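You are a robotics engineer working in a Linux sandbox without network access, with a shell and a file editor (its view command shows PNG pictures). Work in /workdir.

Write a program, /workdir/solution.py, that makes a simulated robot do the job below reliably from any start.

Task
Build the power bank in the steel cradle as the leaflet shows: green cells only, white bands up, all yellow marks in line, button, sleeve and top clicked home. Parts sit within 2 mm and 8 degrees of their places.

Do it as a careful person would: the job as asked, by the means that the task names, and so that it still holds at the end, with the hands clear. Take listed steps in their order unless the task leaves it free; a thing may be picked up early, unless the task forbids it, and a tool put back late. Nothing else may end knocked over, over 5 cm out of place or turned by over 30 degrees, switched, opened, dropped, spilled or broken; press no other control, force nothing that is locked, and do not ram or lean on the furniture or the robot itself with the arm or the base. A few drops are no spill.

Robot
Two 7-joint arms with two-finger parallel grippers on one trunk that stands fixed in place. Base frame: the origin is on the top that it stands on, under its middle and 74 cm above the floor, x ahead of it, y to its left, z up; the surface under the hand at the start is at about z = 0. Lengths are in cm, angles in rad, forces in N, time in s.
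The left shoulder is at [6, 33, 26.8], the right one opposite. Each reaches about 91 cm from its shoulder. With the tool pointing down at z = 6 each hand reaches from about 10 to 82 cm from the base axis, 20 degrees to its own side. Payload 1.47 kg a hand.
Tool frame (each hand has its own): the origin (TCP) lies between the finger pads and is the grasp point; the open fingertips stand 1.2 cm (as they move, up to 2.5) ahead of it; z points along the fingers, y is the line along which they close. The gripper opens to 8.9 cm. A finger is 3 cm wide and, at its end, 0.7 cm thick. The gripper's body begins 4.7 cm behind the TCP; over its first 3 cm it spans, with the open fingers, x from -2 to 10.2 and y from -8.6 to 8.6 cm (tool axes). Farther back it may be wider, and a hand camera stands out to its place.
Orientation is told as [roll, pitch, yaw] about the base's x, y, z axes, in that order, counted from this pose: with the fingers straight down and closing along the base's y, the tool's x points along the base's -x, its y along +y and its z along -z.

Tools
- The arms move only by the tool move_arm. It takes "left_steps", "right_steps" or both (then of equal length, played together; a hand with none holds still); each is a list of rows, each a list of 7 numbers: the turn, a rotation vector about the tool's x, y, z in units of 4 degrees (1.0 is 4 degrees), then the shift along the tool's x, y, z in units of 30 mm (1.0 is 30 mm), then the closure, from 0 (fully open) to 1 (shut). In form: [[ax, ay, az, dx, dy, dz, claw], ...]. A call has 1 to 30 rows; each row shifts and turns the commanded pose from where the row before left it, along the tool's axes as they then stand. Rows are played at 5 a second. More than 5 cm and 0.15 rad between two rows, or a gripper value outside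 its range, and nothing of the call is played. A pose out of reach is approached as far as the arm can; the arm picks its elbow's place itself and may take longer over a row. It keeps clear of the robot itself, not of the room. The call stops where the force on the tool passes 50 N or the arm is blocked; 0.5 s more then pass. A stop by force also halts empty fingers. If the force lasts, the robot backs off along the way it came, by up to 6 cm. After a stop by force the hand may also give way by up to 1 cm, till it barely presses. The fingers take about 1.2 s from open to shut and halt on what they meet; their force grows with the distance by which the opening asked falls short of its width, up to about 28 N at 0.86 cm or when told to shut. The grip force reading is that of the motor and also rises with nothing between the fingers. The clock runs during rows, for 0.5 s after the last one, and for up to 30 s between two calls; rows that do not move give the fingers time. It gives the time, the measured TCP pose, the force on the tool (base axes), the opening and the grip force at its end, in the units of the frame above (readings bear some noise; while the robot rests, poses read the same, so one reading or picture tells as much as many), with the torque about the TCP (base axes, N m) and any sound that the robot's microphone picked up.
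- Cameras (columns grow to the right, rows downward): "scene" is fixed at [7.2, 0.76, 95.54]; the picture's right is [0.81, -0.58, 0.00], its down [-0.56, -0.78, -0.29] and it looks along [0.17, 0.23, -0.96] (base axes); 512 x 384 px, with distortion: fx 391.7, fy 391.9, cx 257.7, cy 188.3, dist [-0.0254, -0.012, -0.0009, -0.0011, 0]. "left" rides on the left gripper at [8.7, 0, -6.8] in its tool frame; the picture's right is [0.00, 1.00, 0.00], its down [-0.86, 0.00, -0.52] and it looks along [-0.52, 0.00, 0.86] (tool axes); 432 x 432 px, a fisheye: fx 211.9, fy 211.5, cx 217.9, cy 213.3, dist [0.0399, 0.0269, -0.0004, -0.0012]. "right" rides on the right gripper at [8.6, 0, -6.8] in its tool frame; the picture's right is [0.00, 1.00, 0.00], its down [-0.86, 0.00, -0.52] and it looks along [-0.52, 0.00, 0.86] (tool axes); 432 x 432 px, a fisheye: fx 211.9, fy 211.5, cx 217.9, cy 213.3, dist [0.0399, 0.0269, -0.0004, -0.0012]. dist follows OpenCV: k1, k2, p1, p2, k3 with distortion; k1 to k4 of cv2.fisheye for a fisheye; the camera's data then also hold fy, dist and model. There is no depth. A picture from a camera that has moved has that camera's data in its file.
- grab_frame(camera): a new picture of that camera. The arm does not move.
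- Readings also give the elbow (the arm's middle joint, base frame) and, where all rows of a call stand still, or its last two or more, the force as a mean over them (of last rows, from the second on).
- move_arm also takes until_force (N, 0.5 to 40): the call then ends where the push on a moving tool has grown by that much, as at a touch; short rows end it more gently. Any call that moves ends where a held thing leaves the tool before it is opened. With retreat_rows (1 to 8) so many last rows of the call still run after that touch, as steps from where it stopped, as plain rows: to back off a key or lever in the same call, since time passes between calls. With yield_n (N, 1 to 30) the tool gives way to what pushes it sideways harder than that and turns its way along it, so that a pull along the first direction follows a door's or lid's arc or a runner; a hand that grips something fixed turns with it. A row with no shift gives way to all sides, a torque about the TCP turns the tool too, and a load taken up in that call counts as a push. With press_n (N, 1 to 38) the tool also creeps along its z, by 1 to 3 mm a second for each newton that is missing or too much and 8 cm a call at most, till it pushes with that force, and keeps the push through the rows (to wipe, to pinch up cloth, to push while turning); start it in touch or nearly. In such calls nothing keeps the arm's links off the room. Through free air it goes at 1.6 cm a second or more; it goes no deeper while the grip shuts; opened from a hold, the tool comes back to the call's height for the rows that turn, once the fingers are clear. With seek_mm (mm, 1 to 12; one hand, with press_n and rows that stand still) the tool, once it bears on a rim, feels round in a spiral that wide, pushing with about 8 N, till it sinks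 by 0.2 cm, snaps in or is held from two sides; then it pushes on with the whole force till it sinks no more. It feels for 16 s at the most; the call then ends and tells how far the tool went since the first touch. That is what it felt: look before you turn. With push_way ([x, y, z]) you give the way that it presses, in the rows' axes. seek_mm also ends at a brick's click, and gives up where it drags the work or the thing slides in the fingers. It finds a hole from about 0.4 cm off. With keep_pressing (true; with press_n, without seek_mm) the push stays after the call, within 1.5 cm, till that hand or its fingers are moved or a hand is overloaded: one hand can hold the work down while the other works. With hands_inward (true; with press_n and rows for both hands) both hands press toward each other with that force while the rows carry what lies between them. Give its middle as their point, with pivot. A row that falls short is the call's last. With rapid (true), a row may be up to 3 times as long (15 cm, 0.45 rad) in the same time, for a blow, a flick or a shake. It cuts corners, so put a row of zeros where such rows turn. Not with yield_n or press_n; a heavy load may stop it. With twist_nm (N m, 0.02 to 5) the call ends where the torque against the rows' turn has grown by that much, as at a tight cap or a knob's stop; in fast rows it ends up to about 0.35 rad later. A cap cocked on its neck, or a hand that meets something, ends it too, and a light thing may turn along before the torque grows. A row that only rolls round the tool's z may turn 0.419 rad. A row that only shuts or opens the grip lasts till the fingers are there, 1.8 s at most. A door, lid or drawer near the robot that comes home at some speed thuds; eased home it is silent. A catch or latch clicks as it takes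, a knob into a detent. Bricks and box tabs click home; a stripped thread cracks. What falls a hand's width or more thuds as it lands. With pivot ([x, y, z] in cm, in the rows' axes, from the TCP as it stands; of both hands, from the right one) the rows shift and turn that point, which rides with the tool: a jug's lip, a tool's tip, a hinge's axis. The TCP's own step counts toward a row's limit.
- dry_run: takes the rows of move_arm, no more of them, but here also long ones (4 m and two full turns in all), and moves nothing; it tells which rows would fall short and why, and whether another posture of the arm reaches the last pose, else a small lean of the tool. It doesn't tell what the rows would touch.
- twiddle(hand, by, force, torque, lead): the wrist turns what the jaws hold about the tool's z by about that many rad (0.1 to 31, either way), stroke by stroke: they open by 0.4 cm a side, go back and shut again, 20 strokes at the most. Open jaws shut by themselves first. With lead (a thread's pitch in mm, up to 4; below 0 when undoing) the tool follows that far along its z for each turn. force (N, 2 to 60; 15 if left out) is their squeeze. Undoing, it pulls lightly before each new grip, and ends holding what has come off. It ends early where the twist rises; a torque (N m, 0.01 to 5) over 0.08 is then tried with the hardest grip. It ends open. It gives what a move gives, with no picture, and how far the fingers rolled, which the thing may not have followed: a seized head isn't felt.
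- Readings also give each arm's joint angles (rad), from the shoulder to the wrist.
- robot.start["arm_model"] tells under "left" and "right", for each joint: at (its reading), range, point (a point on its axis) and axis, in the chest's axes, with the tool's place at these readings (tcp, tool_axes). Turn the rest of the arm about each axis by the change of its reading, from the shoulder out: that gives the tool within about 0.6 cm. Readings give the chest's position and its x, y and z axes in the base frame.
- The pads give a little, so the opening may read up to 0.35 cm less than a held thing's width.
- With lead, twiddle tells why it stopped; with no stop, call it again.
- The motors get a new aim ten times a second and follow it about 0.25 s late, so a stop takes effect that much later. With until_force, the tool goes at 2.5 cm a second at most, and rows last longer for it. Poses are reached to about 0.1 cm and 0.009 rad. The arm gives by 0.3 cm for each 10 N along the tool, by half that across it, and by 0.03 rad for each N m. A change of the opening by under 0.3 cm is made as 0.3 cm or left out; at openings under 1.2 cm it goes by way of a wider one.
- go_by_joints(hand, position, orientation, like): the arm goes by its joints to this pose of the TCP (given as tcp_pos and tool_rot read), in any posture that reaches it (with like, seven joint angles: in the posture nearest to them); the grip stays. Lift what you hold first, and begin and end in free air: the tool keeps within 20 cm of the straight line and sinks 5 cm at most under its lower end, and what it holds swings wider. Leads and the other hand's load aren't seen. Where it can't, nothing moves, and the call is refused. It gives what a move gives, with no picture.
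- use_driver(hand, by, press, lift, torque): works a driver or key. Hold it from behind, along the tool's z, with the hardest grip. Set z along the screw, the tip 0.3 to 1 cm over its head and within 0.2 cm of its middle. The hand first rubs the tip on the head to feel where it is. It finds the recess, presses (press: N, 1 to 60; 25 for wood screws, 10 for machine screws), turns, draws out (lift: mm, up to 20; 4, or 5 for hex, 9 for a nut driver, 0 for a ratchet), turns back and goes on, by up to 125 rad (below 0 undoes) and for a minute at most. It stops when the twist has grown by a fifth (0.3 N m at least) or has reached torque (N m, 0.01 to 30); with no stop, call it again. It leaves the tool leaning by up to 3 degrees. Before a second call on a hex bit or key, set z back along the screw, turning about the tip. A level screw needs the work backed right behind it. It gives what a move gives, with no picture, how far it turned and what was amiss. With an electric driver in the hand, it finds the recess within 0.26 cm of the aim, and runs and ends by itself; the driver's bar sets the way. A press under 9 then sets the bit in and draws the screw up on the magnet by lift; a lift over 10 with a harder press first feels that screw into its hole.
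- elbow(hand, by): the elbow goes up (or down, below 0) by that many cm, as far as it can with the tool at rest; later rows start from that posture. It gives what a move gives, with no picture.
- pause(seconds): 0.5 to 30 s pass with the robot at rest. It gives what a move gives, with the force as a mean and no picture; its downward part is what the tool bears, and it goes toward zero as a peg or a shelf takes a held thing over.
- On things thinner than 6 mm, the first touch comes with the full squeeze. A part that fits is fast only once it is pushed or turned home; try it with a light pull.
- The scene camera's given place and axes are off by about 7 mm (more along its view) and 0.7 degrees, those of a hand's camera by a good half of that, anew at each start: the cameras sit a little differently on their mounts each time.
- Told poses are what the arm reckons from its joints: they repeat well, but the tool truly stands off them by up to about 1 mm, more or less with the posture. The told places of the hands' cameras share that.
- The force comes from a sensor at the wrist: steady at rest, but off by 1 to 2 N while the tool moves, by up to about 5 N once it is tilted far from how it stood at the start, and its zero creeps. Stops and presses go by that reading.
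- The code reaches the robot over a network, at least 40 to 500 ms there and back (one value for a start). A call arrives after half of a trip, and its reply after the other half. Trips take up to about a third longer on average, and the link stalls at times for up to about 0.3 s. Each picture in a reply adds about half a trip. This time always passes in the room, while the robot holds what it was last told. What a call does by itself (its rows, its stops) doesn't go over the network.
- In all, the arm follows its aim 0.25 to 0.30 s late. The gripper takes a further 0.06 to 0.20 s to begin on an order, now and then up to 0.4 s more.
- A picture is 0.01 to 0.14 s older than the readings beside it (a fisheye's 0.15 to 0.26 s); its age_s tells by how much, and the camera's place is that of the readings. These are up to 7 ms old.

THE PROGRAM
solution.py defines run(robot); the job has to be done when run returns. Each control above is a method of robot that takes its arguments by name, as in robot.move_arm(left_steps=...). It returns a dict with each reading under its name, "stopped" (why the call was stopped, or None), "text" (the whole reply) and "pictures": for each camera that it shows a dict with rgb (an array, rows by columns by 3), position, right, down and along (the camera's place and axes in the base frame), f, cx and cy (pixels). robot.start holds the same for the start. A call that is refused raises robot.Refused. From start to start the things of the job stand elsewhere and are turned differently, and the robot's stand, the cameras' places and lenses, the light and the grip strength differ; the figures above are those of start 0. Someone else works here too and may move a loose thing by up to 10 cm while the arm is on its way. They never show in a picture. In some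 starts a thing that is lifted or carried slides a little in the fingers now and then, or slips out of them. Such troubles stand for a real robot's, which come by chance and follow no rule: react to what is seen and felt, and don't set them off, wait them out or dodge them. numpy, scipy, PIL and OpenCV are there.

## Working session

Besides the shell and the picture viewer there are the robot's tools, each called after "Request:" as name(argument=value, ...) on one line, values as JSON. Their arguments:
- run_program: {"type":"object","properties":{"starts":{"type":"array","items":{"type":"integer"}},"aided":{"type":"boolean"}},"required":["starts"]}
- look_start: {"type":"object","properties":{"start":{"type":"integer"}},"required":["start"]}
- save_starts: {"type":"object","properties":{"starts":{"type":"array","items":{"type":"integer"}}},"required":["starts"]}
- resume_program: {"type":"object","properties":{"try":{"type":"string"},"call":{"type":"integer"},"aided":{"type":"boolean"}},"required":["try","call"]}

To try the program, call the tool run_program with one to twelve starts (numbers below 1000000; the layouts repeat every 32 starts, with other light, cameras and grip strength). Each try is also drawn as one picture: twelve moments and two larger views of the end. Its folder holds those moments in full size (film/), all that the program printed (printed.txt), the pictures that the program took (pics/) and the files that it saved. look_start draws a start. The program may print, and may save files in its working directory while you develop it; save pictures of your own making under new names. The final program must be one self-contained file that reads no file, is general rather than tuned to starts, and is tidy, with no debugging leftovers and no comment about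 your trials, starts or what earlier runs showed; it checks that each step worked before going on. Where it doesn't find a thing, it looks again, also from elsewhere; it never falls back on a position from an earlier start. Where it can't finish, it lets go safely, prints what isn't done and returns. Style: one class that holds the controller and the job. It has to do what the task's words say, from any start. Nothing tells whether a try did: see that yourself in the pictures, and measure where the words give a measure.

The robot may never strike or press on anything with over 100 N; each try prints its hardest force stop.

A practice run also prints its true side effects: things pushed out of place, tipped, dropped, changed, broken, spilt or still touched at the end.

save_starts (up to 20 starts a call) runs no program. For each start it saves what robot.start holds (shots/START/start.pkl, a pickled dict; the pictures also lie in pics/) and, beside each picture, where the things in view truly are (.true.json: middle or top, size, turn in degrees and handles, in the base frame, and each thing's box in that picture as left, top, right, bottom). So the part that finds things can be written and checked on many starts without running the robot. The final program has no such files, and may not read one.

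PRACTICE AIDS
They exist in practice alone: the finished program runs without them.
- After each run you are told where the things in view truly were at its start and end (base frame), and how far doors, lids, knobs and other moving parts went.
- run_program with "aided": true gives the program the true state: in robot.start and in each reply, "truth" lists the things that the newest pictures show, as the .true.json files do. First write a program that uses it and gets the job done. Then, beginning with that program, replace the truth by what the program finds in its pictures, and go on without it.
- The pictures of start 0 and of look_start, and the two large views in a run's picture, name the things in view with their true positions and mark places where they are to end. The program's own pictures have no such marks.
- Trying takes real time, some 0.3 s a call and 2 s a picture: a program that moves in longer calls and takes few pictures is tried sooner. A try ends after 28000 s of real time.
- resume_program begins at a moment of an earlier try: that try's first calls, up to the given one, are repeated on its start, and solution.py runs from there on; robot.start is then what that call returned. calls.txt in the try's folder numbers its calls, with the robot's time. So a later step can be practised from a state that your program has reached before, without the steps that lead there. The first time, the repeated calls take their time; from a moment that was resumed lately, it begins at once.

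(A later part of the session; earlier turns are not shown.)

```bash
cd /workdir && cat src/m1.py
```

```text
    # ------------------------------------------------------------------ the link to the robot

    def call(self, control, **arguments):
        reply = getattr(self.robot, control)(**arguments)
        self.state.update(reply)
        return reply

    def reading(self, name, hand=None):
        return np.array(self.state[f"{hand or self.hand}_{name}"], float)

    def joints(self, hand=None):
        return self.reading("joint angles", hand)

    def tool(self, hand=None):
        turn = Rotation.from_euler("xyz", self.reading("tool_rot", hand)).as_matrix()
        return pose(self.reading("tcp_pos", hand), turn @ TOOL_DOWN)

    def opening(self, hand=None):
        return float(np.clip(self.reading("opening", hand), 0, FULL_OPENING))

    def rows(self, goal, step=2.0):
        """Rows of move_arm for the straight line from the tool's pose to the goal."""
        here = self.tool()
        turn, shift = turn_between(here, goal), goal[:3, 3] - here[:3, 3]
        count = int(min(29, max(np.linalg.norm(shift) / step, np.linalg.norm(turn) / 0.1))) + 1
        rows = []
        for i in range(count):
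            axes = here[:3, :3] @ Rotation.from_rotvec(turn * i / count).as_matrix()
            row = [*np.degrees(turn / count) / 4, *axes.T @ shift / count / 3, self.claw[self.hand]]
            rows.append([float(value) for value in row])
        return rows

    def play(self, rows, **options):
        return self.call("move_arm", **{f"{self.hand}_steps": rows}, **options)

    def still(self, count):
        return [[0.0] * 6 + [self.claw[self.hand]] for _ in range(count)]

    def line(self, goal, step=2.0, **options):
        return self.play(self.rows(goal, step), **options)

    def set_fingers(self, opening):
        self.claw[self.hand] = float(np.clip(1 - opening / FULL_OPENING, 0, 1))
        return self.play(self.still(2))

    # ------------------------------------------------------------------ kinematics

    def read_arm(self, hand):
        """The arm's joint axes, tool pose and body with all joints at zero."""
        model = self.robot.start["arm_model"][hand]
        chest = pose(self.state["chest position"], np.transpose(self.state["chest axes"]))
        arm = Record(limits=np.array(model["range"]), points=apply(chest, model["point"]),
                     axes=np.array(model["axis"]) @ chest[:3, :3].T,
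                     tool=chest @ pose(model["tcp"], np.transpose(model["tool_axes"])))
        arm.axes /= np.linalg.norm(arm.axes, axis=1)[:, None]
        links = self.links(arm, -np.array([model["at"]]))[0]
        arm.points = np.array([apply(T, p) for T, p in zip(links[1:], arm.points)])
        arm.axes = np.round([T[:3, :3] @ a for T, a in zip(links[1:], arm.axes)])
        arm.tool = links[7] @ arm.tool
        arm.tool[:3, :3] = np.round(arm.tool[:3, :3])
        arm.foot = arm.points[0] * [1, 1, 0]
        mirror = [1, np.sign(arm.foot[1]), 1]
        parts = [beads(arm.foot + np.multiply(a, mirror), arm.foot + np.multiply(b, mirror), r)
                 for _, a, b, r in ARM_CAPSULES]
        arm.spheres = np.vstack(parts)
        arm.link = np.repeat([capsule[0] for capsule in ARM_CAPSULES], [len(p) for p in parts])
        return arm

    @staticmethod
    def links(arm, postures):
        """For each posture, the displacement of the foot and of each of the seven links."""
        moves = np.tile(np.eye(4), (len(postures), 8, 1, 1))
        for i, (axis, point) in enumerate(zip(arm.axes, arm.points)):
            joint = moves[:, i + 1].copy()
            joint[:, :3, :3] = spin(axis, postures[:, i])
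            joint[:, :3, 3] = point - joint[:, :3, :3] @ point
            moves[:, i + 1] = moves[:, i] @ joint
        return moves

    def tools_at(self, postures, hand=None):
        arm = self.arms[hand or self.hand]
        return self.links(arm, np.atleast_2d(postures))[:, 7] @ arm.tool

    def postures_for(self, goal, last_joint=None):
        """Postures that put the tool at the goal, in closed form for many last joint angles."""
        arm = self.arms[self.hand]
        shoulder, elbow, wrist = arm.points[[0, 3, 5]]
        way = arm.axes[0, 2]
        q7 = np.linspace(*arm.limits[6], 240) if last_joint is None else last_joint
        move = goal @ inverse(arm.tool)
        back = spin(arm.axes[6], -q7)
        R6 = move[:3, :3] @ back
        reach = shoulder - apply(move, back @ (wrist - arm.points[6]) + arm.points[6])
        fore, upper = wrist - elbow, shoulder - elbow
        with np.errstate(invalid="ignore"):
            bend = (fore @ fore + upper @ upper - (reach ** 2).sum(1)) / 2
            bend = np.arccos(bend / np.linalg.norm(fore) / np.linalg.norm(upper))
            q4 = (np.arctan2(*upper[::2]) - np.arctan2(*fore[::2])) % (2 * np.pi) - bend
            u = np.einsum("nji,nj->ni", R6, reach)
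            v = spin(arm.axes[3], -q4) @ upper - fore
            spread = np.arccos(v[:, 2] / np.hypot(u[:, 0], u[:, 2]))
        found = []
        for wrist_side, shoulder_side in itertools.product((1, -1), repeat=2):
            q6 = np.arctan2(-u[:, 0], u[:, 2]) + wrist_side * spread
            w = np.einsum("nij,nj->ni", spin(arm.axes[5], q6), u)
            q5 = way * (np.arctan2(v[:, 1], v[:, 0]) - np.arctan2(w[:, 1], w[:, 0]))
            R3 = R6 @ spin(arm.axes[5], -q6) @ spin(arm.axes[4], -q5) @ spin(arm.axes[3], -q4)
            q2 = shoulder_side * np.arccos(np.clip(R3[:, 2, 2], -1, 1))
            q1 = way * np.arctan2(shoulder_side * R3[:, 1, 2], shoulder_side * R3[:, 0, 2])
            q3 = way * np.arctan2(shoulder_side * R3[:, 2, 1], -shoulder_side * R3[:, 2, 0])
            found.append(np.column_stack([wrap(q1), q2, wrap(q3), q4, wrap(q5), wrap(q6), q7]))
        found = np.vstack(found)
        return found[self.within_limits(found)]

    def within_limits(self, postures):
        low, high = self.arms[self.hand].limits.T
        return ((postures > low + 0.05) & (postures < high - 0.05)).all(1)

    def follow(self, postures, goal):
        """The postures after the least joint motion to a nearby goal, and which got there."""
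        arm = self.arms[self.hand]
        postures = postures.copy()
        for _ in range(4):
            links = self.links(arm, postures)
            tools = links[:, 7] @ arm.tool
            turn = Rotation.from_matrix(goal[:3, :3] @ tools[:, :3, :3].transpose(0, 2, 1))
            error = np.hstack([(goal[:3, 3] - tools[:, :3, 3]) / 20, turn.as_rotvec()])
            axes = np.einsum("nijk,ik->nij", links[:, 1:, :3, :3], arm.axes)
            points = np.einsum("nijk,ik->nij", links[:, 1:, :3, :3], arm.points)
            lever = tools[:, None, :3, 3] - points - links[:, 1:, :3, 3]
            J = np.concatenate([np.cross(axes, lever) / 20, axes], 2)
            normal = J.transpose(0, 2, 1) @ J + 1e-3 * np.eye(6)
            postures += (J @ np.linalg.solve(normal, error[..., None]))[..., 0]
        return postures, (np.abs(error).max(1) < 3e-3) & self.within_limits(postures)

    # ------------------------------------------------------------------ keeping clear

    @staticmethod
    def hand_spheres(opening):
        """The gripper and its camera as spheres in the tool frame, the finger pads last."""
        tip, pad = tip_ahead(opening), opening / 2
        body = [beads((0, -3, -6.9), (0, 3, -6.9), 2.3), beads((0, -2.5, -10), (0, 2.5, -10), 3.2),
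                beads((2, 0, -12.5), (8, 0, -8.5), 1.5), [[9.4, 0, -8.0, 2.6]]]
        pads = []
        for side in (1, -1):
            knuckle = (0, side * (pad + 2.6), tip - 6.1)
            body.append(beads((0, side * 3.5, -9.1), knuckle, 1.6))
            body.append(beads(knuckle, (0, side * (pad + 1.1), tip - 4.4), 1.4))
            for back, r in ((0.3, 0.38), (0.9, 0.4), (1.6, 0.45), (2.4, 0.5), (3.2, 0.6)):
                pads.append(np.linspace((r - 1.55, side * (pad + r), tip - back, r),
                                        (1.55 - r, side * (pad + r), tip - back, r), 4))
        return np.vstack(body), np.vstack(pads)

    def body_spheres(self, hand):
        """Where an arm and its gripper now are, as spheres in the base frame."""
        arm = self.arms[hand]
        links = self.links(arm, self.joints(hand)[None])[0]
        own = [[*apply(links[i], s[:3]), s[3]] for i, s in zip(arm.link, arm.spheres)]
        gripper = np.vstack(self.hand_spheres(self.opening(hand)))
        gripper[:, :3] = apply(self.tool(hand), gripper[:, :3])
        return np.vstack([own, gripper])

    def surroundings(self, opening, ignore=(), load=None):
        """All that a clearance test needs: the moving spheres and the things in their way."""
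        body, pads = self.hand_spheres(opening)
        fine = pads if load is None else np.vstack([pads, load])
        boxes = self.furniture() + [box for thing in self.things if all(thing is not t for t in ignore)
                                    for box in self.boxes_of(thing)]
        other = "right" if self.hand == "left" else "left"
        fixed = np.vstack([self.body_spheres(other), *(beads(*c) for c in MAST_CAPSULES)])
        moving = np.vstack([body, fine])
        return Record(spheres=moving, fine=np.arange(len(moving)) >= len(body), fixed=fixed,
                      into=np.array([inverse(T) for T, _ in boxes]),
                      half=np.array([half for _, half in boxes]))

    @staticmethod
    def box_gaps(centres, world):
        """Distance from each point to the nearest box."""
        into = world.into[:, :3].astype(np.float32)
        local = centres.reshape(-1, 3).astype(np.float32) @ into[:, :, :3].reshape(-1, 3).T
        beyond = np.abs(local.reshape(len(local), -1, 3) + into[:, :, 3]) - world.half.astype("f")
        np.maximum(beyond, 0, out=beyond)
        return np.sqrt(np.einsum("nbk,nbk->nb", beyond, beyond).min(1)).reshape(centres.shape[:-1])

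    @staticmethod
    def sphere_gaps(a, a_radii, b, b_radii):
        """Least gap between two sets of spheres, for each posture."""
        square = ((a * a).sum(-1)[..., None] + (b * b).sum(-1)[..., None, :]
                  - 2 * a @ np.swapaxes(b, -1, -2))
        return (np.sqrt(np.maximum(square, 0)) - a_radii[:, None] - b_radii).min((-1, -2))

    def hand_room(self, tools, world):
        """Spare room (cm) round the gripper and its load; below zero it is too close."""
        centres = world.spheres[:, :3] @ tools[:, :3, :3].transpose(0, 2, 1) + tools[:, None, :3, 3]
        gaps = self.box_gaps(centres, world)
        gaps = np.where(world.fine, gaps, np.minimum(gaps, centres[..., 2]))
        return (gaps - world.spheres[:, 3] - np.where(world.fine, 0.15, 0.5)).min(1)

    def arm_room(self, postures, world):
        """Spare room (cm) between the arm and the room, the other arm and itself."""
        arm = self.arms[self.hand]
        links = self.links(arm, postures)
        tools = links[:, 7] @ arm.tool
        gripper = world.spheres[~world.fine | (np.arange(len(world.fine)) % 4 == 0)]
        own = links[:, arm.link]
        centres = np.concatenate([
            (own[..., :3, :3] @ arm.spheres[:, :3, None])[..., 0] + own[..., :3, 3],
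            gripper[:, :3] @ tools[:, :3, :3].transpose(0, 2, 1) + tools[:, None, :3, 3]], 1)
        radii = np.concatenate([arm.spheres[:, 3], gripper[:, 3]])
        link = np.concatenate([arm.link, np.full(len(gripper), 7)])
        swing = (link > 1) & (link < 7)
        gaps = np.minimum(self.box_gaps(centres[:, swing], world), centres[:, swing, 2] - 6)
        room = (gaps - radii[swing]).min(1) - 2.0
        near = world.fixed[np.linalg.norm(world.fixed[:, :2] - arm.foot[:2], axis=1) < 85]
        out = link > 1
        room = np.minimum(room, self.sphere_gaps(centres[:, out], radii[out],
                                                 near[:, :3], near[:, 3]) - 2.5)
        for outer, inner in ((link >= 6, link <= 3), (link == 5, link <= 2), (link == 7, link == 4),
                             (link == 7, (link == 5) & (radii > 3.9)), (link == 3, link == 0)):
            room = np.minimum(room, self.sphere_gaps(centres[:, outer], radii[outer],
                                                     centres[:, inner], radii[inner]) - SELF_GAP)
        return room

    def posture_along(self, way, world, near):
        """A posture at way[0] from which the tool can go along the way, or None."""
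        if self.hand_room(np.array(way), world).min() < 0:
            return None
        starts = self.postures_for(way[0])
        effort = np.linalg.norm((starts - near) * JOINT_WEIGHTS, axis=1)
        starts, effort = (values[np.argsort(effort)][:400:2] for values in (starts, effort))
        postures, room = starts, np.full(len(starts), 4.0)
        low, high = self.arms[self.hand].limits.T
        for goal in way:
            if len(starts):
                before = postures
                postures, good = self.follow(before, goal)
                slack = 15 * np.minimum(postures - low, high - postures).min(1)
                room = np.minimum(np.minimum(room, slack), self.arm_room(postures, world))
                good &= (room > 0) & (np.abs(postures - before).max(1) < 0.4)
                starts, postures, room, effort = (x[good] for x in (starts, postures, room, effort))
        if not len(starts):
            return None
        cost = effort + 2.0 * (1 - room / 4) ** 2
        return Record(posture=starts[cost.argmin()], cost=cost.min(), room=room[cost.argmin()])

    def route(self, start, goal, world):
        """Postures to pass through, by two trees grown toward each other; None if there is none."""
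        def spare(postures):
            tools = self.tools_at(postures)
            lowest = (tools[:, 2, :3] @ world.spheres[:, :3].T + tools[:, 2, 3:]).min(1)
            return np.min([self.arm_room(postures, world), self.hand_room(tools, world) - 1.0,
                           lowest - 3.0, 20 * (-tools[:, 2, 2] - 0.6)], axis=0)

        ends = np.array([start, goal])
        allowed = np.minimum(spare(ends), 0) - 0.05

        def free_share(a, b):
            count = int(np.abs((b - a) * JOINT_WEIGHTS).max() / 0.03) + 2
            postures = np.linspace(a, b, count)
            away = np.abs((postures[:, None] - ends) * JOINT_WEIGHTS).max(2)
            needed = (allowed * np.clip(1.5 - away / 0.3, 0, 1)).min(1)
            blocked = np.flatnonzero(spare(postures) < needed)
            return 1.0 if not len(blocked) else max(blocked[0] - 2, 0) / (count - 1)

        def grow(tree, target):
            branch = min(tree, key=lambda b: np.linalg.norm((b[-1] - target) * JOINT_WEIGHTS))
            share = free_share(branch[-1], target)
            if share > 0:
                branch = branch + [branch[-1] + share * (target - branch[-1])]
                tree.append(branch)
            return branch, share == 1

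        low, high = self.arms[self.hand].limits.T
        trees, path = ([[start]], [[goal]]), [start, goal]
        if free_share(start, goal) == 1:
            return path
        for attempt in range(400):
            target = start + self.random.uniform(-0.1, 1.1) * (goal - start)
            target = target + self.random.normal(0, 0.25 + attempt / 200, 7)
            near, _ = grow(trees[attempt % 2], np.clip(target, low + 0.06, high - 0.06))
            far, met = grow(trees[1 - attempt % 2], near[-1])
            if met:
                path = (near + far[-2::-1])[::-1 if attempt % 2 else 1]
                break
        else:
            return None
        short = [path.pop(0)]
        while path:
            last = next((i for i in range(len(path) - 1, 0, -1)
                         if free_share(short[-1], path[i]) == 1), 0)
            short.append(path[last])
            path = path[last + 1:]
        return short

    def travel(self, goal, world):
        """Takes the arm to a posture by a free route, in short legs that keep to that route."""
        path = self.route(self.joints(), goal, world)
        if path is None:
            raise Setback("there is no free route for the arm")
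        for a, b in zip(path, path[1:]):
            legs = int(np.abs((b - a) * JOINT_WEIGHTS).max() / 0.6) + 1
            for posture in np.linspace(a, b, legs + 1)[1:]:
                T = self.tools_at(posture)[0]
                angles = Rotation.from_matrix(T[:3, :3] @ TOOL_DOWN).as_euler("xyz")
                try:
                    reply = self.call("go_by_joints", hand=self.hand, position=T[:3, 3].tolist(),
                                      orientation=angles.tolist(), like=posture.tolist())
                except self.robot.Refused as refusal:
                    raise Setback(f"the robot refused a move ({refusal})") from None
                if reply["stopped"]:
                    raise Setback(f"a move was stopped ({reply['stopped']})")
                off = self.joints() - posture
                if abs(posture[1]) < 0.15:  # upper arm upright: joints 1 and 3 share one axis
                    off[[0, 2]] = off[0] + off[2]
                if np.abs(off).max() > 0.3:
                    raise Setback("the arm took another posture than the one asked for")
```

```bash
cd /workdir && cat src/m2.py geo.py
```

```text
    # ------------------------------------------------------------------ pictures

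    def view_of(self, picture, hand):
        """A hand camera's picture, with what the fits need to know of it."""
        axes = np.transpose([picture["right"], picture["down"], picture["along"]])
        rgb = cv2.GaussianBlur(picture["rgb"].astype(np.float32), (0, 0), 0.7)
        robot = np.vstack([self.body_spheres("left"), self.body_spheres("right"),
                           *(beads(*capsule) for capsule in MAST_CAPSULES)])
        robot = robot[np.linalg.norm(robot[:, :3] - picture["position"], axis=1) > robot[:, 3] + 2]
        view = Record(hand=hand, rgb=rgb, robot=robot, lens=picture["dist"],
                      told=pose(picture["position"], Rotation.from_matrix(axes).as_matrix()),
                      focal=np.array([picture["f"], picture["fy"]]),
                      middle=np.array([picture["cx"], picture["cy"]]))
        gx, gy = cv2.Sobel(rgb, -1, 1, 0) / 8, cv2.Sobel(rgb, -1, 0, 1) / 8
        slopes = np.array([np.linalg.norm(gx * np.cos(a) + gy * np.sin(a), axis=2)
                           for a in np.arange(8, dtype=np.float32) * np.float32(np.pi / 8)])
        usual = cv2.GaussianBlur(slopes.max(0), (0, 0), 2.5) + 2 * np.median(slopes.max(0))
        view.edges = np.clip((slopes - np.roll(slopes, 4, 0)) / usual, 0, 1).astype(np.float16)
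        return view

    def camera(self, view):
        return view.told @ self.mounts[view.hand]

    def project(self, view, points):
        """Pixels of points given in the base frame."""
        local = apply(inverse(self.camera(view)), points)
        radius = np.linalg.norm(local[..., :2], axis=-1) + 1e-9
        angle = np.arctan2(radius, local[..., 2])
        bent = angle * np.polyval([*view.lens[::-1], 1], angle ** 2)
        return view.middle + view.focal * local[..., :2] * (bent / radius)[..., None]

    def rays(self, view, pixels):
        """Directions, in the base frame, in which pixels look."""
        plane = (pixels - view.middle) / view.focal
        angle = bent = np.linalg.norm(plane, axis=-1, keepdims=True) + 1e-9
        for _ in range(6):
            angle = bent / np.polyval([*view.lens[::-1], 1], angle ** 2)
        local = np.concatenate([plane / bent * np.sin(angle), np.cos(angle)], -1)
        return local @ self.camera(view)[:3, :3].T

    @staticmethod
    def sample(image, pixels):
        grid = pixels.reshape(len(pixels), -1, 2).astype(np.float32)
        values = cv2.remap(image, grid, None, cv2.INTER_LINEAR, borderMode=cv2.BORDER_REPLICATE)
        return values.reshape(pixels.shape[:-1] + image.shape[2:])

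    def in_sight(self, view, points, things):
        """Which points lie in the picture, hidden neither by the robot nor by those things."""
        eye, pixels = self.camera(view)[:3, 3], self.project(view, points)
        size = np.array(view.rgb.shape[1::-1])
        seen = ((pixels > 4) & (pixels < size - 5)).all(1)
        seen &= np.linalg.norm((pixels - view.middle) / view.focal, axis=1) < 1.12
        ways, centres = points[seen] - eye, view.robot[:, :3] - eye
        dots, squares = ways @ centres.T, (ways ** 2).sum(1, keepdims=True)
        share = np.clip(dots / squares, 0, 1)
        gaps = (centres ** 2).sum(1) - 2 * share * dots + share ** 2 * squares
        clear = (gaps > (1.12 * view.robot[:, 3] + 0.06) ** 2).all(1)
        for thing in things:
            into = inverse(thing.pose)
            for solid in thing.kind.solids:
                outside = solid.normals @ apply(into, eye) - solid.limits + 0.04
                rates = ways @ (solid.normals @ into[:3, :3]).T + 1e-12
                enter = np.where(rates < 0, -outside / rates, 0).max(1)
                clear &= enter > np.where(rates > 0, -outside / rates, 1).min(1)
        seen[seen] = clear
        return seen

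    def edges_of(self, view, thing):
        """Points on a thing's edges as this view has them, and the way each edge runs."""
        eye, kind = apply(inverse(thing.pose), self.camera(view)[:3, 3]), thing.kind
        points, ways = [], []
        for shape in kind.solids + kind.lines + kind.marks:
            for z in {shape.high, shape.low if shape.half[2] > 0.1 else shape.high}:
                points.append(np.insert(shape.outline, 2, z, axis=1))
                ways.append(np.insert(shape.along, 2, 0, axis=1))
            heights = np.arange(shape.low + 0.15, shape.high - 0.1, 0.25)
            bearing = np.angle((shape.ring - eye[:2]) @ [1, 1j] / ((shape.middle - eye) @ [1, 1j, 0]))
            if np.ptp(bearing) < 2.5:
                for side in shape.ring[[bearing.argmin(), bearing.argmax()]]:
                    points.append(np.c_[np.tile(side, (len(heights), 1)), heights])
                    ways.append(np.tile(UP, (len(heights), 1)))
        return apply(thing.pose, np.vstack(points)), np.vstack(ways) @ thing.pose[:3, :3].T

    def shown_edges(self, view, things, others):
        """The visible edge points of things, and the direction across each edge in the picture."""
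        points, ways = (np.vstack(x) for x in zip(*(self.edges_of(view, t) for t in things)))
        seen = self.in_sight(view, points, [*things, *others])
        points, ways = points[seen], ways[seen]
        across = (self.project(view, points + 0.01 * ways) - self.project(view, points))[:, ::-1]
        return points, across * [1, -1] / (np.linalg.norm(across, axis=1, keepdims=True) + 1e-12)

    def pixel_rates(self, view, points, frame):
        """How the pixels of points change as the points shift along and turn about a frame."""
        pixels, axes = self.project(view, points), frame[:3, :3].T
        moves = [*axes, *(np.cross(axis, points - frame[:3, 3]) for axis in axes)]
        return np.stack([self.project(view, points + 1e-4 * m) - pixels for m in moves], -1) / 1e-4

    def find_edges(self, view, pixels, across, reach):
        """How far across from each pixel the picture has an edge, and how clear that is (0..1)."""
        steps = np.arange(-4, 4.1, 0.5)
        spots = pixels[:, None] + steps[:, None] * across[:, None]
        along = across[:, None, ::-1] * [1, -1]
        profile = sum(self.sample(view.rgb, spots + k * along) for k in (-1.2, 0, 1.2)) / 3
        slope = np.linalg.norm(profile[:, 2:] - profile[:, :-2], axis=2)
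        before, at, after = slope[:, :-2], slope[:, 1:-1], slope[:, 2:]
        peaks = (at > before) & (at >= after) & (at > 0.3 * slope.max(1, keepdims=True))
        offsets = steps[2:-2] + 0.25 * (after - before) / np.maximum(2 * at - before - after, 1e-6)
        best = (peaks * at * np.exp(-0.5 * (offsets / reach) ** 2)).argmax(1)
        chosen = np.arange(len(pixels)), best
        found = peaks[chosen]
        return np.where(found, offsets[chosen], 0), found * np.clip(at[chosen] / 8 - 0.4, 0, 1)

    def fit(self, view, things, frame, spread, others=()):
        """Moves things as one, about a frame and within a spread, till their edges fit the view.

        Returns the move, the share of edge points that the picture bears out, and those points.
        """
        total, prior = np.zeros(6), np.diag(1 / np.square(spread))
        for reach in (2.0, 1.5, 1.0, 1.0, 0.8):
            move = frame @ pose(total[:3], total[3:]) @ inverse(frame)
            moved = [Record(kind=t.kind, pose=move @ t.pose) for t in things]
            points, across = self.shown_edges(view, moved, others)
            if len(points) < 10:
                return None
            pixels = self.project(view, points)
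            offsets, clear = self.find_edges(view, pixels, across, reach)
            rates = np.einsum("ni,nij->nj", across, self.pixel_rates(view, points, move @ frame))
            step, left = np.zeros(6), offsets
            for _ in range(3):
                weights = clear / (1 + (1.5 * left / reach) ** 2) ** 2
                normal = rates.T * weights @ rates
                step = np.linalg.solve(normal + prior, rates.T * weights @ offsets - prior @ total)
                left = offsets - rates @ step
            total += step
        move = frame @ pose(total[:3], total[3:]) @ inverse(frame)
        return Record(view=view, move=move, change=total, across=across, weights=weights,
                      pixels=pixels + offsets[:, None] * across, count=len(points),
                      points=apply(inverse(moved[0].pose), points),
                      support=np.mean(np.minimum(2 * clear, 1) * (np.abs(left) < 0.8)))

    def adjust(self, things):
        """Corrects the cameras' mounts and the things' places so that all sightings agree."""
        hands = list(self.mounts)
        size = 6 * len(hands) + 3 * len(things)
        for scale in (3.0, 1.5, 0.8, 0.6):
            normal, pull = 1e-3 * np.eye(size), np.zeros(size)
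            for i, mount in enumerate(self.mounts.values()):
                own = np.arange(6 * i, 6 * i + 6)
                normal[own, own] = 1 / MOUNT_SPREAD ** 2
                pull[own] = -np.r_[mount[:3, 3], turn_between(np.eye(4), mount)] / MOUNT_SPREAD ** 2
            for i, thing in enumerate(things):
                for seen in thing.sightings:
                    view, points = seen.view, apply(thing.pose, seen.points)
                    offsets = ((seen.pixels - self.project(view, points)) * seen.across).sum(1)
                    rates = np.concatenate([
                        -self.pixel_rates(view, points, self.camera(view)),
                        self.pixel_rates(view, points, pose(thing.pose[:3, 3]))[..., [0, 1, 5]]], 2)
                    rates = np.einsum("ni,nij->nj", seen.across, rates)
                    weights = seen.weights / (1 + (offsets / scale) ** 2) * min(1, 60 / seen.count)
                    own = np.r_[6 * hands.index(view.hand) + np.arange(6),
                                6 * len(hands) + 3 * i + np.arange(3)]
                    normal[np.ix_(own, own)] += rates.T * weights @ rates
                    pull[own] += rates.T * weights @ offsets
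            step = np.linalg.solve(normal, pull)
            for hand, change in zip(hands, step[:6 * len(hands)].reshape(-1, 6)):
                self.mounts[hand] = self.mounts[hand] @ pose(change[:3], change[3:])
            for thing, (x, y, yaw) in zip(things, step[6 * len(hands):].reshape(-1, 3)):
                turned = flat_pose(0, 0, yaw * (not thing.kind.round or thing.pose[2, 2] ** 2 < 0.5))
                thing.pose = pose(thing.pose[:3, 3] + (x, y, 0), (turned @ thing.pose)[:3, :3])
GEO=dict(
 cradle=dict(solids=[[0,0,0,1.6,4.76,4.76,.75],[0,0,1.6,2.45,3.16,3.16,0.1]],lines=[[0,0,2.45,2.45,2.7,2.7,0]],mark=[0,-4,1.6,1.6,.7,.3,0]),
 shell=dict(solids=[[0,0,0,2.55,2.47,2.47,.38],[0,0,2.55,3.55,2.27,2.27,0.05]],lines=[],mark=[0,-2.5,1.1,2.15,.5,.02,0]),
 cell=dict(solids=[[0,0,0,6.4,.88,.88,.88]],lines=[[0,0,6.4,6.4,.52,.52,.52]],mark=[0,0,5.43,5.89,.89,.89,.89]),
 cap=dict(solids=[[0,0,0,.9,2.23,2.23,.2]],lines=[[.7,0,.9,.9,.3,1.3,0],[-.7,0,.9,.9,.3,1.3,0]],mark=[0,-2.08,.9,.9,.5,.15,0]),
 board=dict(solids=[[0,0,0,.14,1.9,1.9,.3],[-.4,.85,.2,1.5,1.28,.76,.2]],lines=[[1.4,1.4,.14,.14,.2,.2,.2],[-1.4,-1.4,.14,.14,.2,.2,.2]],mark=[0,-1.74,.14,.14,.5,.18,0]),
 button=dict(solids=[[0,0,0,1.02,.59,.59,.59]],lines=[],mark=None),
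 sleeve=dict(solids=[[0,0,0,5.32,2.5,2.5,.44]],lines=[[0,0,5.32,5.32,2.33,2.33,.28]],mark=None),
 top=dict(solids=[[0,0,.45,1.08,2.5,2.5,.44],[0,0,0,.45,2.29,2.29,.2]],lines=[[-.4,.86,1.08,1.08,1.45,.89,0],[0,-.78,1.08,1.08,.75,.75,.75]],mark=[0,-2.1,1.08,1.08,.62,.2,0]))
```

```bash
cd /workdir && cat x3.py t_reach.py mk_test.py lay.py tv.py
```

```text
def run(robot):
    import pickle
    global SELF_GAP
    SELF_GAP=3.3
    np.set_printoptions(precision=2,suppress=True,linewidth=200)
    j=Job(robot); pics=[]
    try: work(robot,j,pics)
    except Exception as e:
        import traceback; print(traceback.format_exc())
    print('END',j.state['t']); pickle.dump(pics,open('pics.pkl','wb')); print('\n'*1500)
def work(robot,j,pics):
    N=['black cell shell','green cell','white contact cap','blue charge board','orange button','teal sleeve','black top cap']
    j.cradle=flat_pose(56.29,31.38,np.radians(-135))
    cr=Record(name='cr',size=(9.6,9.6,2.4),pose=j.cradle); st=Record(name='st',size=(5,5,2.4),pose=j.cradle)
    parts=[]; held=[None]
    def ingest(r,tag):
        for t in r.get('truth',[]):
            if t['name'] not in N: continue
            c=np.array(t['centre'])
            if c[2]>t['size'][2]/2+0.3 and t['tilt']<20: continue
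            if np.hypot(*(c[:2]-j.cradle[:2,3]))<4: continue
            same=[p for p in parts if p.name==t['name']]
            P=flat_pose(*c[:2],np.radians(t['yaw']))
            d=[np.hypot(*(p.pose[:2,3]-c[:2])) for p in same]
            if d and (min(d)<1.5 or t['name']!=N[1]):
                p=same[int(np.argmin(d))]
                if min(d)>0.4 or t['tilt']>5: print('  !! CHANGED',tag,j.state['t'],t['name'],p.pose[:2,3],np.degrees(yaw_of(p.pose)),'->',c,t['yaw'],t['tilt'],'tcp',j.tool()[:3,3])
                p.pose=P; p.tilt=t['tilt']; p.seen=j.state['t']
            else:
                if tag!='survey': print('  !! NEW',tag,j.state['t'],t['name'],c,t['yaw'],t['tilt'],'tcp',j.tool()[:3,3])
                parts.append(Record(name=t['name'],size=t['size'],pose=P,tilt=t['tilt'],seen=j.state['t']))
        j.things=[p for p in parts if p is not held[0]]+[cr,st]
    base=j.call; tag=['survey']
    def call(control,**a):
        before=j.joints(); r=base(control,**a); ingest(r,tag[0])
        if control=='go_by_joints' and np.abs(j.joints()-a['like']).max()>0.12: print('  POSTURE from',before,'asked',np.array(a['like']),'got',j.joints())
        ex=[l for l in r['text'].split('\n') if not l.startswith(('left_','right_','t:','chest','left joints','truth','picture'))]
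        if control!='grab_frame':
            s=''
            if held[0] is not None:
                for t in r.get('truth',[]):
                    if t['name']==held[0].name and np.linalg.norm(np.array(t['centre'])-j.tool()[:3,3])<7:
                        s+=' | '+str(apply(inverse(j.tool()),t['centre']))+' tilt %s'%t['tilt']
            if held[0] is not None or r['stopped']: print('    ',tag[0],control,'t',r['t'],'pos',apply(inverse(j.cradle),r['left_tcp_pos']),'F',r['left_ft_force'],'op',r['left_opening'],r['left_grip_force'],s,[e[:150] for e in ex])
        return r
    j.call=call
    trav=j.travel
    def travel(q,w):
        for i in range(2):
            try: return trav(q,w)
            except Setback as e:
                print('  setback',e)
                if 'posture' not in str(e): raise
    j.travel=travel
    ingest(robot.start,'survey')
    def snap(name):
        r=j.call('grab_frame',camera='left'); pics.append((name,r['pictures']['left'],j.tool(),j.opening(),r['truth'],j.joints())); return r['truth']
    for x,y,yaw in ((-4,-12,90),(-10,-4,45),(-8,4,0),(6,-12,135),(12,0,180),(4,-22,70)):
        w=j.surroundings(8.88)
        r=j.posture_along([j.cradle@flat_pose(x,y,np.radians(yaw),19)@pose(turn=TOOL_DOWN)],w,j.joints())
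        if r: j.travel(r.posture,w); snap('survey')
    home=j.joints()
    spec={N[0]:(5,(0,0),1.6,[0,90,180,270],1.6),N[1]:(1.8,(0,0),5.2,range(0,360,30),1.9),N[2]:(4.5,(0,0),.15,[0,90,180,270],7.7),N[3]:(2.7,(-.36,.93),.6,[90,270],8.65),
          N[4]:(1.2,(0,0),.15,range(0,360,30),9.2),N[5]:(5,(0,0),3.4,[0,90,180,270],4.2),N[6]:(5,(0,0),.55,[0,90,180,270],9.1)}
    slots=[(1.05,1.05),(-1.05,-1.05),(1.05,-1.05),(-1.05,1.05)]; nc=0
    todo=[N[0]]+[N[1]]*4+N[2:]; tries=0
    while todo and tries<16:
        tries+=1; name=todo[0]; tag[0]='go'
        c_=[p for p in parts if p.name==name and p.tilt<10]
        if not c_: print('!! none upright',name); todo.pop(0); continue
        t=c_[0]
        wd,c,tz,yaws,z0=spec[name]; op=wd+1.4; best=None
        off=1.0 if name==N[4] else 0
        local=lambda y:flat_pose(*c,np.radians(y),tz)@pose(turn=TOOL_DOWN)@pose((off,0,-tip_ahead(wd)))
        w=j.surroundings(op,[t])
        for y in yaws:
            G=t.pose@local(y); r=j.posture_along([G@pose((0,0,-h)) for h in (7,5,3,1.5,0)],w,(j.joints()+home)/2)
            if r and (best is None or r.cost<best[0].cost): best=(r,y,G)
        if best is None: print('!! no grasp',name); todo.pop(0); continue
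        r,y,G=best; print('==',name,y,t.pose[:2,3]); P0=t.pose.copy()
        j.set_fingers(op); j.travel(r.posture,j.surroundings(op)); snap(name+' pre')
        if np.abs(P0-t.pose).max()>0.3: continue
        if name==N[1] and t.seen<j.state['t']-1.5: print('!! cell gone'); parts[:]=[p for p in parts if p is not t]; continue
        tag[0]='descend'; j.line(G@pose((0,0,-3)))
        if np.abs(P0-t.pose).max()>0.3: j.line(G@pose((0,0,-7))); continue
        j.line(G,until_force=5)
        tag[0]='close'; held[0]=t; j.set_fingers(0); snap(name+' grip')
        tag[0]='lift'; j.line(G@pose((0,0,-8)))
        def lost():
            if j.opening()<wd-0.5 or j.state['stopped'] and 'force' not in j.state['stopped']:
                j.call('pause',seconds=2); held[0]=None; parts[:]=[p for p in parts if p is not t]; j.set_fingers(8.8)
                for x in snap(name+' lost'):
                    if x['name']==name: print('!! LOST',apply(inverse(j.cradle),x['centre']),x['yaw'],x['tilt'])
                return True
        if lost(): continue
        if name==N[1]: P=j.cradle@flat_pose(*slots[nc],0,z0)@local(45)
        elif name==N[4]: P=j.cradle@flat_pose(0,-.7,0,z0)@local(90)
        else: P=j.cradle@flat_pose(0,0,0,z0)@local(y)
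        load=np.array([[0,0,tip_ahead(wd)+tz-2,2.5]]); w=j.surroundings(wd,load=load)
        h0=8.5 if name in (N[1],N[5]) else 4
        H=P@pose((0,0,-h0)); r=j.posture_along([H],w,(j.joints()+home)/2)
        tag[0]='carry'
        try: j.travel(r.posture,w)
        except Setback as e: print('!!',e)
        if lost(): continue
        snap(name+' hover'); tag[0]='place'
        h1={N[0]:1.2,N[1]:3.5 if nc<2 else 7,N[5]:6.3}.get(name,1.5)
        j.line(P@pose((0,0,-h1))); j.line(P@pose((0,0,-h1)))
        if lost(): continue
        r=j.line(P@pose((0,0,1.0 if not(name==N[1] and nc>1) else -1.6)),0.15,until_force=5)
        def push(fs,**k):
            for f in fs:
                tag[0]='press %d'%f; r=j.play(j.still(8),press_n=f,yield_n=1.5)
                print('      PRESS',f,apply(inverse(j.cradle),r['left_tcp_pos']),round(r['left_tcp_pos'][2]-tip_ahead(j.opening()),2),r['left_ft_force'],'snap' in r['text'],r['stopped'])
                if 'snap' in r['text']: break
            j.play(j.still(6),press_n=1.5,yield_n=1)
        if name==N[5]:
            for k in range(3):
                tag[0]='slide'; j.play(j.still(10),press_n=8,yield_n=1.5)
                if j.state['left_ft_force'][2]>5: break
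            j.play(j.still(6),press_n=1.5,yield_n=1)
        if name==N[4]: push((8,14,20,26))
        snap(name+' down'); tag[0]='open'
        j.set_fingers(wd+0.8); held[0]=None; parts[:]=[p for p in parts if p is not t]; j.line(j.tool()@pose((0,0,-6)))
        if name in N[5:]:
            snap(name+' loose'); o=4.2 if name==N[5] else 3.7; j.set_fingers(o)
            T=P.copy(); T[2,3]=11.3+tip_ahead(o); j.line(T); T[2,3]=9+tip_ahead(o); j.line(T,0.15,until_force=4)
            push((10,16,22,28,34)); r=j.line(j.tool()@pose((0,0,-4))); print('   retreat',r['stopped'],apply(inverse(j.cradle),r['left_tcp_pos'])); j.set_fingers(7)
        for x in snap(name+' done'):
            if x['name']==name and np.hypot(*(np.array(x['centre'][:2])-j.cradle[:2,3]))<6: print('   TRUE',apply(inverse(j.cradle),x['centre']),x['yaw'],x['tilt'],x['foot_top_z'])
        st.size=(5,5,z0+t.size[2]); todo.pop(0); nc+=name==N[1]
import pickle,time,json,sys
from lay import things
src=open('src/m0.py').read()+'''
SELF_GAP=1.0
JOINT_WEIGHTS=np.array([1,1,1,1,.7,.7,.35])
class Job:
    def __init__(self,robot):
        self.robot=robot; self.state=dict(robot.start); self.hand='left'; self.claw={'left':0.,'right':0.}
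        self.arms={h:self.read_arm(h) for h in ('left','right')}; self.random=np.random.default_rng(0)
    def furniture(self):
        B=[((-35,0,50),(5,150,150)),((0,42,50),(150,5,150)),((18,-3.5,1.1),(2,10.8,1.1)),((18,.8,3.5),(.9,.9,3.5)),((54,13.5,4.7),(19.5,5.5,4.7)),((54,29.4,14),(21,7.8,14))]
        out=[(self.cradle@pose(c),np.array(h,float)) for c,h in B]
        out.append((self.cradle@pose((0,22.5,13.3),(-0.42,0,0)),np.array([21,.6,14.6])))
        return out
    def boxes_of(self,t): return [(t.pose@pose((0,0,t.size[2]/2)),np.array(t.size)/2)]
'''+open('src/m1.py').read()
exec(src)
np.set_printoptions(precision=2,suppress=True,linewidth=200)
def cradle_of(s):
    T=things(s)
    for t in T:
        if t['name']=='steel cradle': return flat_pose(*t['centre'][:2],np.radians(t['yaw']))
    m=[t for t in T if t['name']=='bench meter'][0]
    return flat_pose(*m['centre'][:2],np.radians(m['yaw']))@flat_pose(-40.5,-13.5)
if __name__=='__main__':
  L=pickle.load(open('runs/004_start0/log.pkl','rb'))
  j=Job(Record(start=L[0][2])); j.cradle=cradle_of(0); j.things=[]
  for n,k,r in L[:0]:
    j.state.update(r); w=j.surroundings(8.88); q=j.joints()
    t=time.time(); Q=j.postures_for(j.tool()); t=time.time()-t
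    print(r['left_tcp_pos'],j.arm_room(q[None],w),len(Q),np.abs(Q-q).max(1).min(),np.abs(j.tools_at(Q)-j.tool()).max(),t)
  names={'black cell shell':(5,1.6),'green cell':(1.8,5.2),'white contact cap':(4.5,.15),'blue charge board':(2.7,.5),'orange button':(1.2,.15),'teal sleeve':(5,3.4),'black top cap':(5,.15)}
  for s in range(15,32):
    d=pickle.load(open(f'shots/{s}/start.pkl','rb')); j=Job(Record(start=d)); j.cradle=cradle_of(s)
    j.state['right_joint angles']=[0.602,-0.553,-0.134,2.224,-0.068,1.466,-2.646]; j.state['right_tcp_pos']=[35,-20,34]
    j.things=[Record(name=t['name'],size=t['size'],pose=flat_pose(*t['centre'][:2],np.radians(t['yaw'])),id=i) for i,t in enumerate(things(s)) if t['name'] in names]
    for t in j.things: t.__class__
    allth=list(j.things); out=[]; t0=time.time()
    cr=Record(id=-1,name='cr',size=(9.6,9.6,2.4),pose=j.cradle); 
    order=sorted(allth,key=lambda t:list(names).index(t.name))
    for n,t in enumerate(order):
        j.things=[cr]+order[n+1:]; wd,z=names[t.name]; w=j.surroundings(wd+1.2); res=None
        yaws=np.arange(0,360,30) if wd<2 else (0,180) if wd<3 else (0,90,180,270)
        for lean in (0,15,-15,30,-30,40,-40):
            for y in yaws:
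                G=t.pose@flat_pose(0,0,np.radians(y+90),z+1.5*abs(np.sin(np.radians(lean))))@pose(turn=TOOL_DOWN)@pose(turn=(0,np.radians(lean),0))@pose((0,0,-tip_ahead(wd)))
                r=j.posture_along([G@pose((0,0,-h)) for h in (7,5,3,1.5,0)],w,j.joints())
                if r and (res is None or r.cost<res[2]): res=(lean,int(y),round(float(r.cost),1),round(float(r.room),1))
            if res: break
        if res is None or res[0] or res[2]>3.5: out.append((t.name,t.pose[:2,3].tolist(),res))
    j.things=[cr]; w=j.surroundings(5)
    pl=[j.posture_along([j.cradle@flat_pose(0,0,y*np.pi/2,z)@pose(turn=TOOL_DOWN) for z in (18,15,12,9,6)],w,j.joints()) for y in range(4)]
    print(s,j.cradle[:2,3],[p and (round(float(p.cost),1),round(float(p.room),1)) for p in pl],out,round(time.time()-t0,1))
import sys,re
t=open('t_reach.py').read()
mid=t[t.index("'''\nSELF_GAP")+3:t.index("'''+open('src/m1.py')")]
open('solution.py','w').write(open('src/m0.py').read()+mid+open('src/m1.py').read()+open(sys.argv[1]).read())
import json,pickle,numpy as np,cv2
def things(s):
    th={}
    for c in ('scene','left','right'):
        for t in json.load(open(f'/workdir/shots/{s}/pics/000_{c}.true.json'))['things']:
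            th[(t['name'],tuple(t['centre']))]=t
    return [th[k] for k in sorted(th)]
if __name__=='__main__':
  col={'black cell shell':(0,0,0),'black top cap':(90,90,90),'blue charge board':(255,0,0),'green cell':(0,180,0),'orange button':(0,120,255),'steel cradle':(160,140,140),'teal sleeve':(150,150,0),'white contact cap':(200,200,255),'wooden cell stand':(40,80,140),'rusty cell':(0,0,150)}
  ims=[]
  for s in range(32):
    im=np.full((400,400,3),255,np.uint8)
    P=lambda x,y:(int((70-y)*4),int((90-x)*4))
    T=[t for t in things(s) if 'size' in t]
    names=[t['name'] for t in T]
    for t in T:
        a=np.radians(t.get('yaw',0));R=np.array([[np.cos(a),-np.sin(a)],[np.sin(a),np.cos(a)]])
        h=np.array(t['size'][:2])/2
        pts=[P(*(np.array(t['centre'][:2])+R@(h*k))) for k in ((1,1),(1,-1),(-1,-1),(-1,1))]
        if t['name'] in col: cv2.fillPoly(im,[np.array(pts)],col[t['name']])
        else: cv2.polylines(im,[np.array(pts)],True,(200,0,200))
    cv2.circle(im,P(6,33),int(6.3*4),(0,0,255),1);cv2.circle(im,P(6,-33),int(6.3*4),(0,0,255),1);cv2.circle(im,P(0,0),20,(0,0,0),1)
    d=pickle.load(open(f'shots/{s}/start.pkl','rb'))
    cv2.drawMarker(im,P(*d['left_tcp_pos'][:2]),(0,0,255));cv2.drawMarker(im,P(*d['right_tcp_pos'][:2]),(255,0,0))
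    cv2.putText(im,str(s),(5,25),0,1,(0,0,0),2); cv2.rectangle(im,(0,0),(399,399),(0,0,0))
    ims.append(im)
    cr=[t for t in T if t['name']=='steel cradle']; lf=[t for t in T if 'leaflet' in t['name']]
    print(s,[(t['centre'],t.get('yaw')) for t in cr+lf],names.count('green cell'),[n for n in col if n not in names],[ (t['name'],t['tilt']) for t in T if t['name'] in col and t.get('tilt',0)!=0], [(t['centre'],t.get('yaw')) for t in T if 'rusty' in t['name']])
  for k in range(2):
    m=np.vstack([np.hstack(ims[i:i+4]) for i in range(16*k,16*k+16,4)])
    cv2.imwrite(f'v/lay{k}.png',m)
import pickle,time,json,sys,os
os.environ['OMP_NUM_THREADS']='1'
from geo import GEO
exec(open('src/m0.py').read()+open('src/m0b.py').read()+'''
SELF_GAP=3.3
MOUNT_SPREAD=np.array([.3,.3,.4,.006,.006,.006])
JOINT_WEIGHTS=np.array([1,1,1,1,.7,.7,.35])
class Job:
    def __init__(self,robot):
        self.robot=robot; self.state=dict(robot.start); self.hand='left'; self.claw={'left':0.,'right':0.}
        self.arms={h:self.read_arm(h) for h in ('left','right')}; self.mounts={h:np.eye(4) for h in self.arms}
'''+open('src/m1.py').read()+open('src/m2.py').read())
np.set_printoptions(precision=2,suppress=True,linewidth=200)
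def kinds(G): return {n:Record(name=n,solids=[prism(*p) for p in g['solids']],lines=[prism(*p) for p in g['lines']],marks=[prism(*g['mark'])] if g['mark'] else [],round=n in('cell','button')) for n,g in G.items()}
K=kinds(GEO)
NAMES={'steel cradle':'cradle','black cell shell':'shell','green cell':'cell','white contact cap':'cap','blue charge board':'board','orange button':'button','teal sleeve':'sleeve','black top cap':'top'}
def load(run):
    s=int(run.split('start')[1])%32
    j=Job(Record(start=pickle.load(open(f'shots/{s}/start.pkl','rb')))); out=[]
    for tag,pic,T,op,tr,q in pickle.load(open(f'runs/{run}/pics.pkl','rb')):
        j.state.update({'left_joint angles':q,'left_tcp_pos':T[:3,3],'left_tool_rot':Rotation.from_matrix(T[:3,:3]@TOOL_DOWN).as_euler('xyz'),'left_opening':op})
        v=j.view_of(pic,'left'); v.tag=tag; v.tool=T; v.raw=pic['rgb']; v.opening=op
        v.things=[Record(kind=K[NAMES[t['name']]],pose=flat_pose(*t['centre'][:2],np.radians(t['yaw']),t['foot_top_z'][0]),tilt=t['tilt']) for t in tr if t['name'] in NAMES]
        out.append(v)
    return j,out
def overlay(j,v,things,others=(),half=None,size=480,gamma=.7):
    P,a=j.shown_edges(v,things,others); uv=j.project(v,P)
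    c=((uv.max(0)+uv.min(0))/2).astype(int); h=half or int(np.ptp(uv,axis=0).max()/2+8); z=size/(2*h)
    M=np.array([[-z,0,size/2+z*c[0]],[0,-z,size/2+z*c[1]]],float)
    im=cv2.warpAffine((255*(v.raw/255.)**gamma).astype(np.uint8),M,(size,size),flags=cv2.INTER_CUBIC)
    for p in uv@M[:,:2].T+M[:,2]: cv2.circle(im,(int(p[0]*8),int(p[1]*8)),12,(255,0,0),-1,shift=3)
    return im
def sheet(ims,n,name='v/a.png'):
    ims=ims+[ims[0]*0]*(-len(ims)%n); cv2.imwrite(name,np.vstack([np.hstack(ims[i:i+n]) for i in range(0,len(ims),n)])[...,::-1])
def grid(j,v,t,others,r=0.9):
    P,a=j.shown_edges(v,[t],others)
    if len(P)<20: return None
    uv=j.project(v,P); R=j.pixel_rates(v,P,pose(t.pose[:3,3]))[...,:2]; g=np.arange(-r,r+.01,.075); c=np.stack(np.meshgrid(g,g),-1).reshape(-1,2)
    px=np.clip(np.rint(uv+np.einsum('nij,cj->cni',R,c)).astype(int),0,431); b=np.rint(np.arctan2(a[:,1],a[:,0])/(np.pi/8)).astype(int)%8
    sc=v.edges[b,px[...,1],px[...,0]].astype('f').mean(1); return Record(kind=t.kind,pose=pose((*c[sc.argmax()],0))@t.pose,score=sc.max())
def calibrate(j,V,verbose=False):
    marks={}
    for it in range(2):
      for m in marks.values(): m.sightings=[]
      for v in V:
        if not(v.tag=='survey' or v.tag.endswith('pre')): continue
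        for t in v.things:
            if t.pose[2,3]>0.05 or t.tilt or np.linalg.norm(t.pose[:3,3]-v.told[:3,3])>40: continue
            key=(t.kind.name,*np.round(t.pose[:2,3],1)); m=marks.setdefault(key,Record(kind=t.kind,pose=t.pose.copy(),true=t.pose,sightings=[]))
            oth=[o for o in v.things if o is not t]; g=grid(j,v,m,oth,.9 if it==0 else .15)
            if g is None: continue
            s=j.fit(v,[g],g.pose,[.3,.3,.1,.005,.005,.05],oth)
            if s and s.support>.45: m.sightings.append(s)
            if s and verbose and it: print(v.tag,key,s.count,round(float(g.score),2),round(s.support,2))
      L=[m for m in marks.values() if m.sightings]; j.adjust(L)
    return L
if __name__=='__main__':
    for run in sys.argv[1:]:
        t0=time.time(); j,V=load(run); t1=time.time(); L=calibrate(j,V); M=j.mounts['left']
        print(run,M[:3,3],np.degrees(turn_between(np.eye(4),M)),round(t1-t0,1),round(time.time()-t1,1))
        for m in L: print('  ',m.kind.name,len(m.sightings),m.pose[:2,3]-m.true[:2,3],round(np.degrees(wrap(yaw_of(m.pose)-yaw_of(m.true))),1),np.array([s.support for s in m.sightings]))
```

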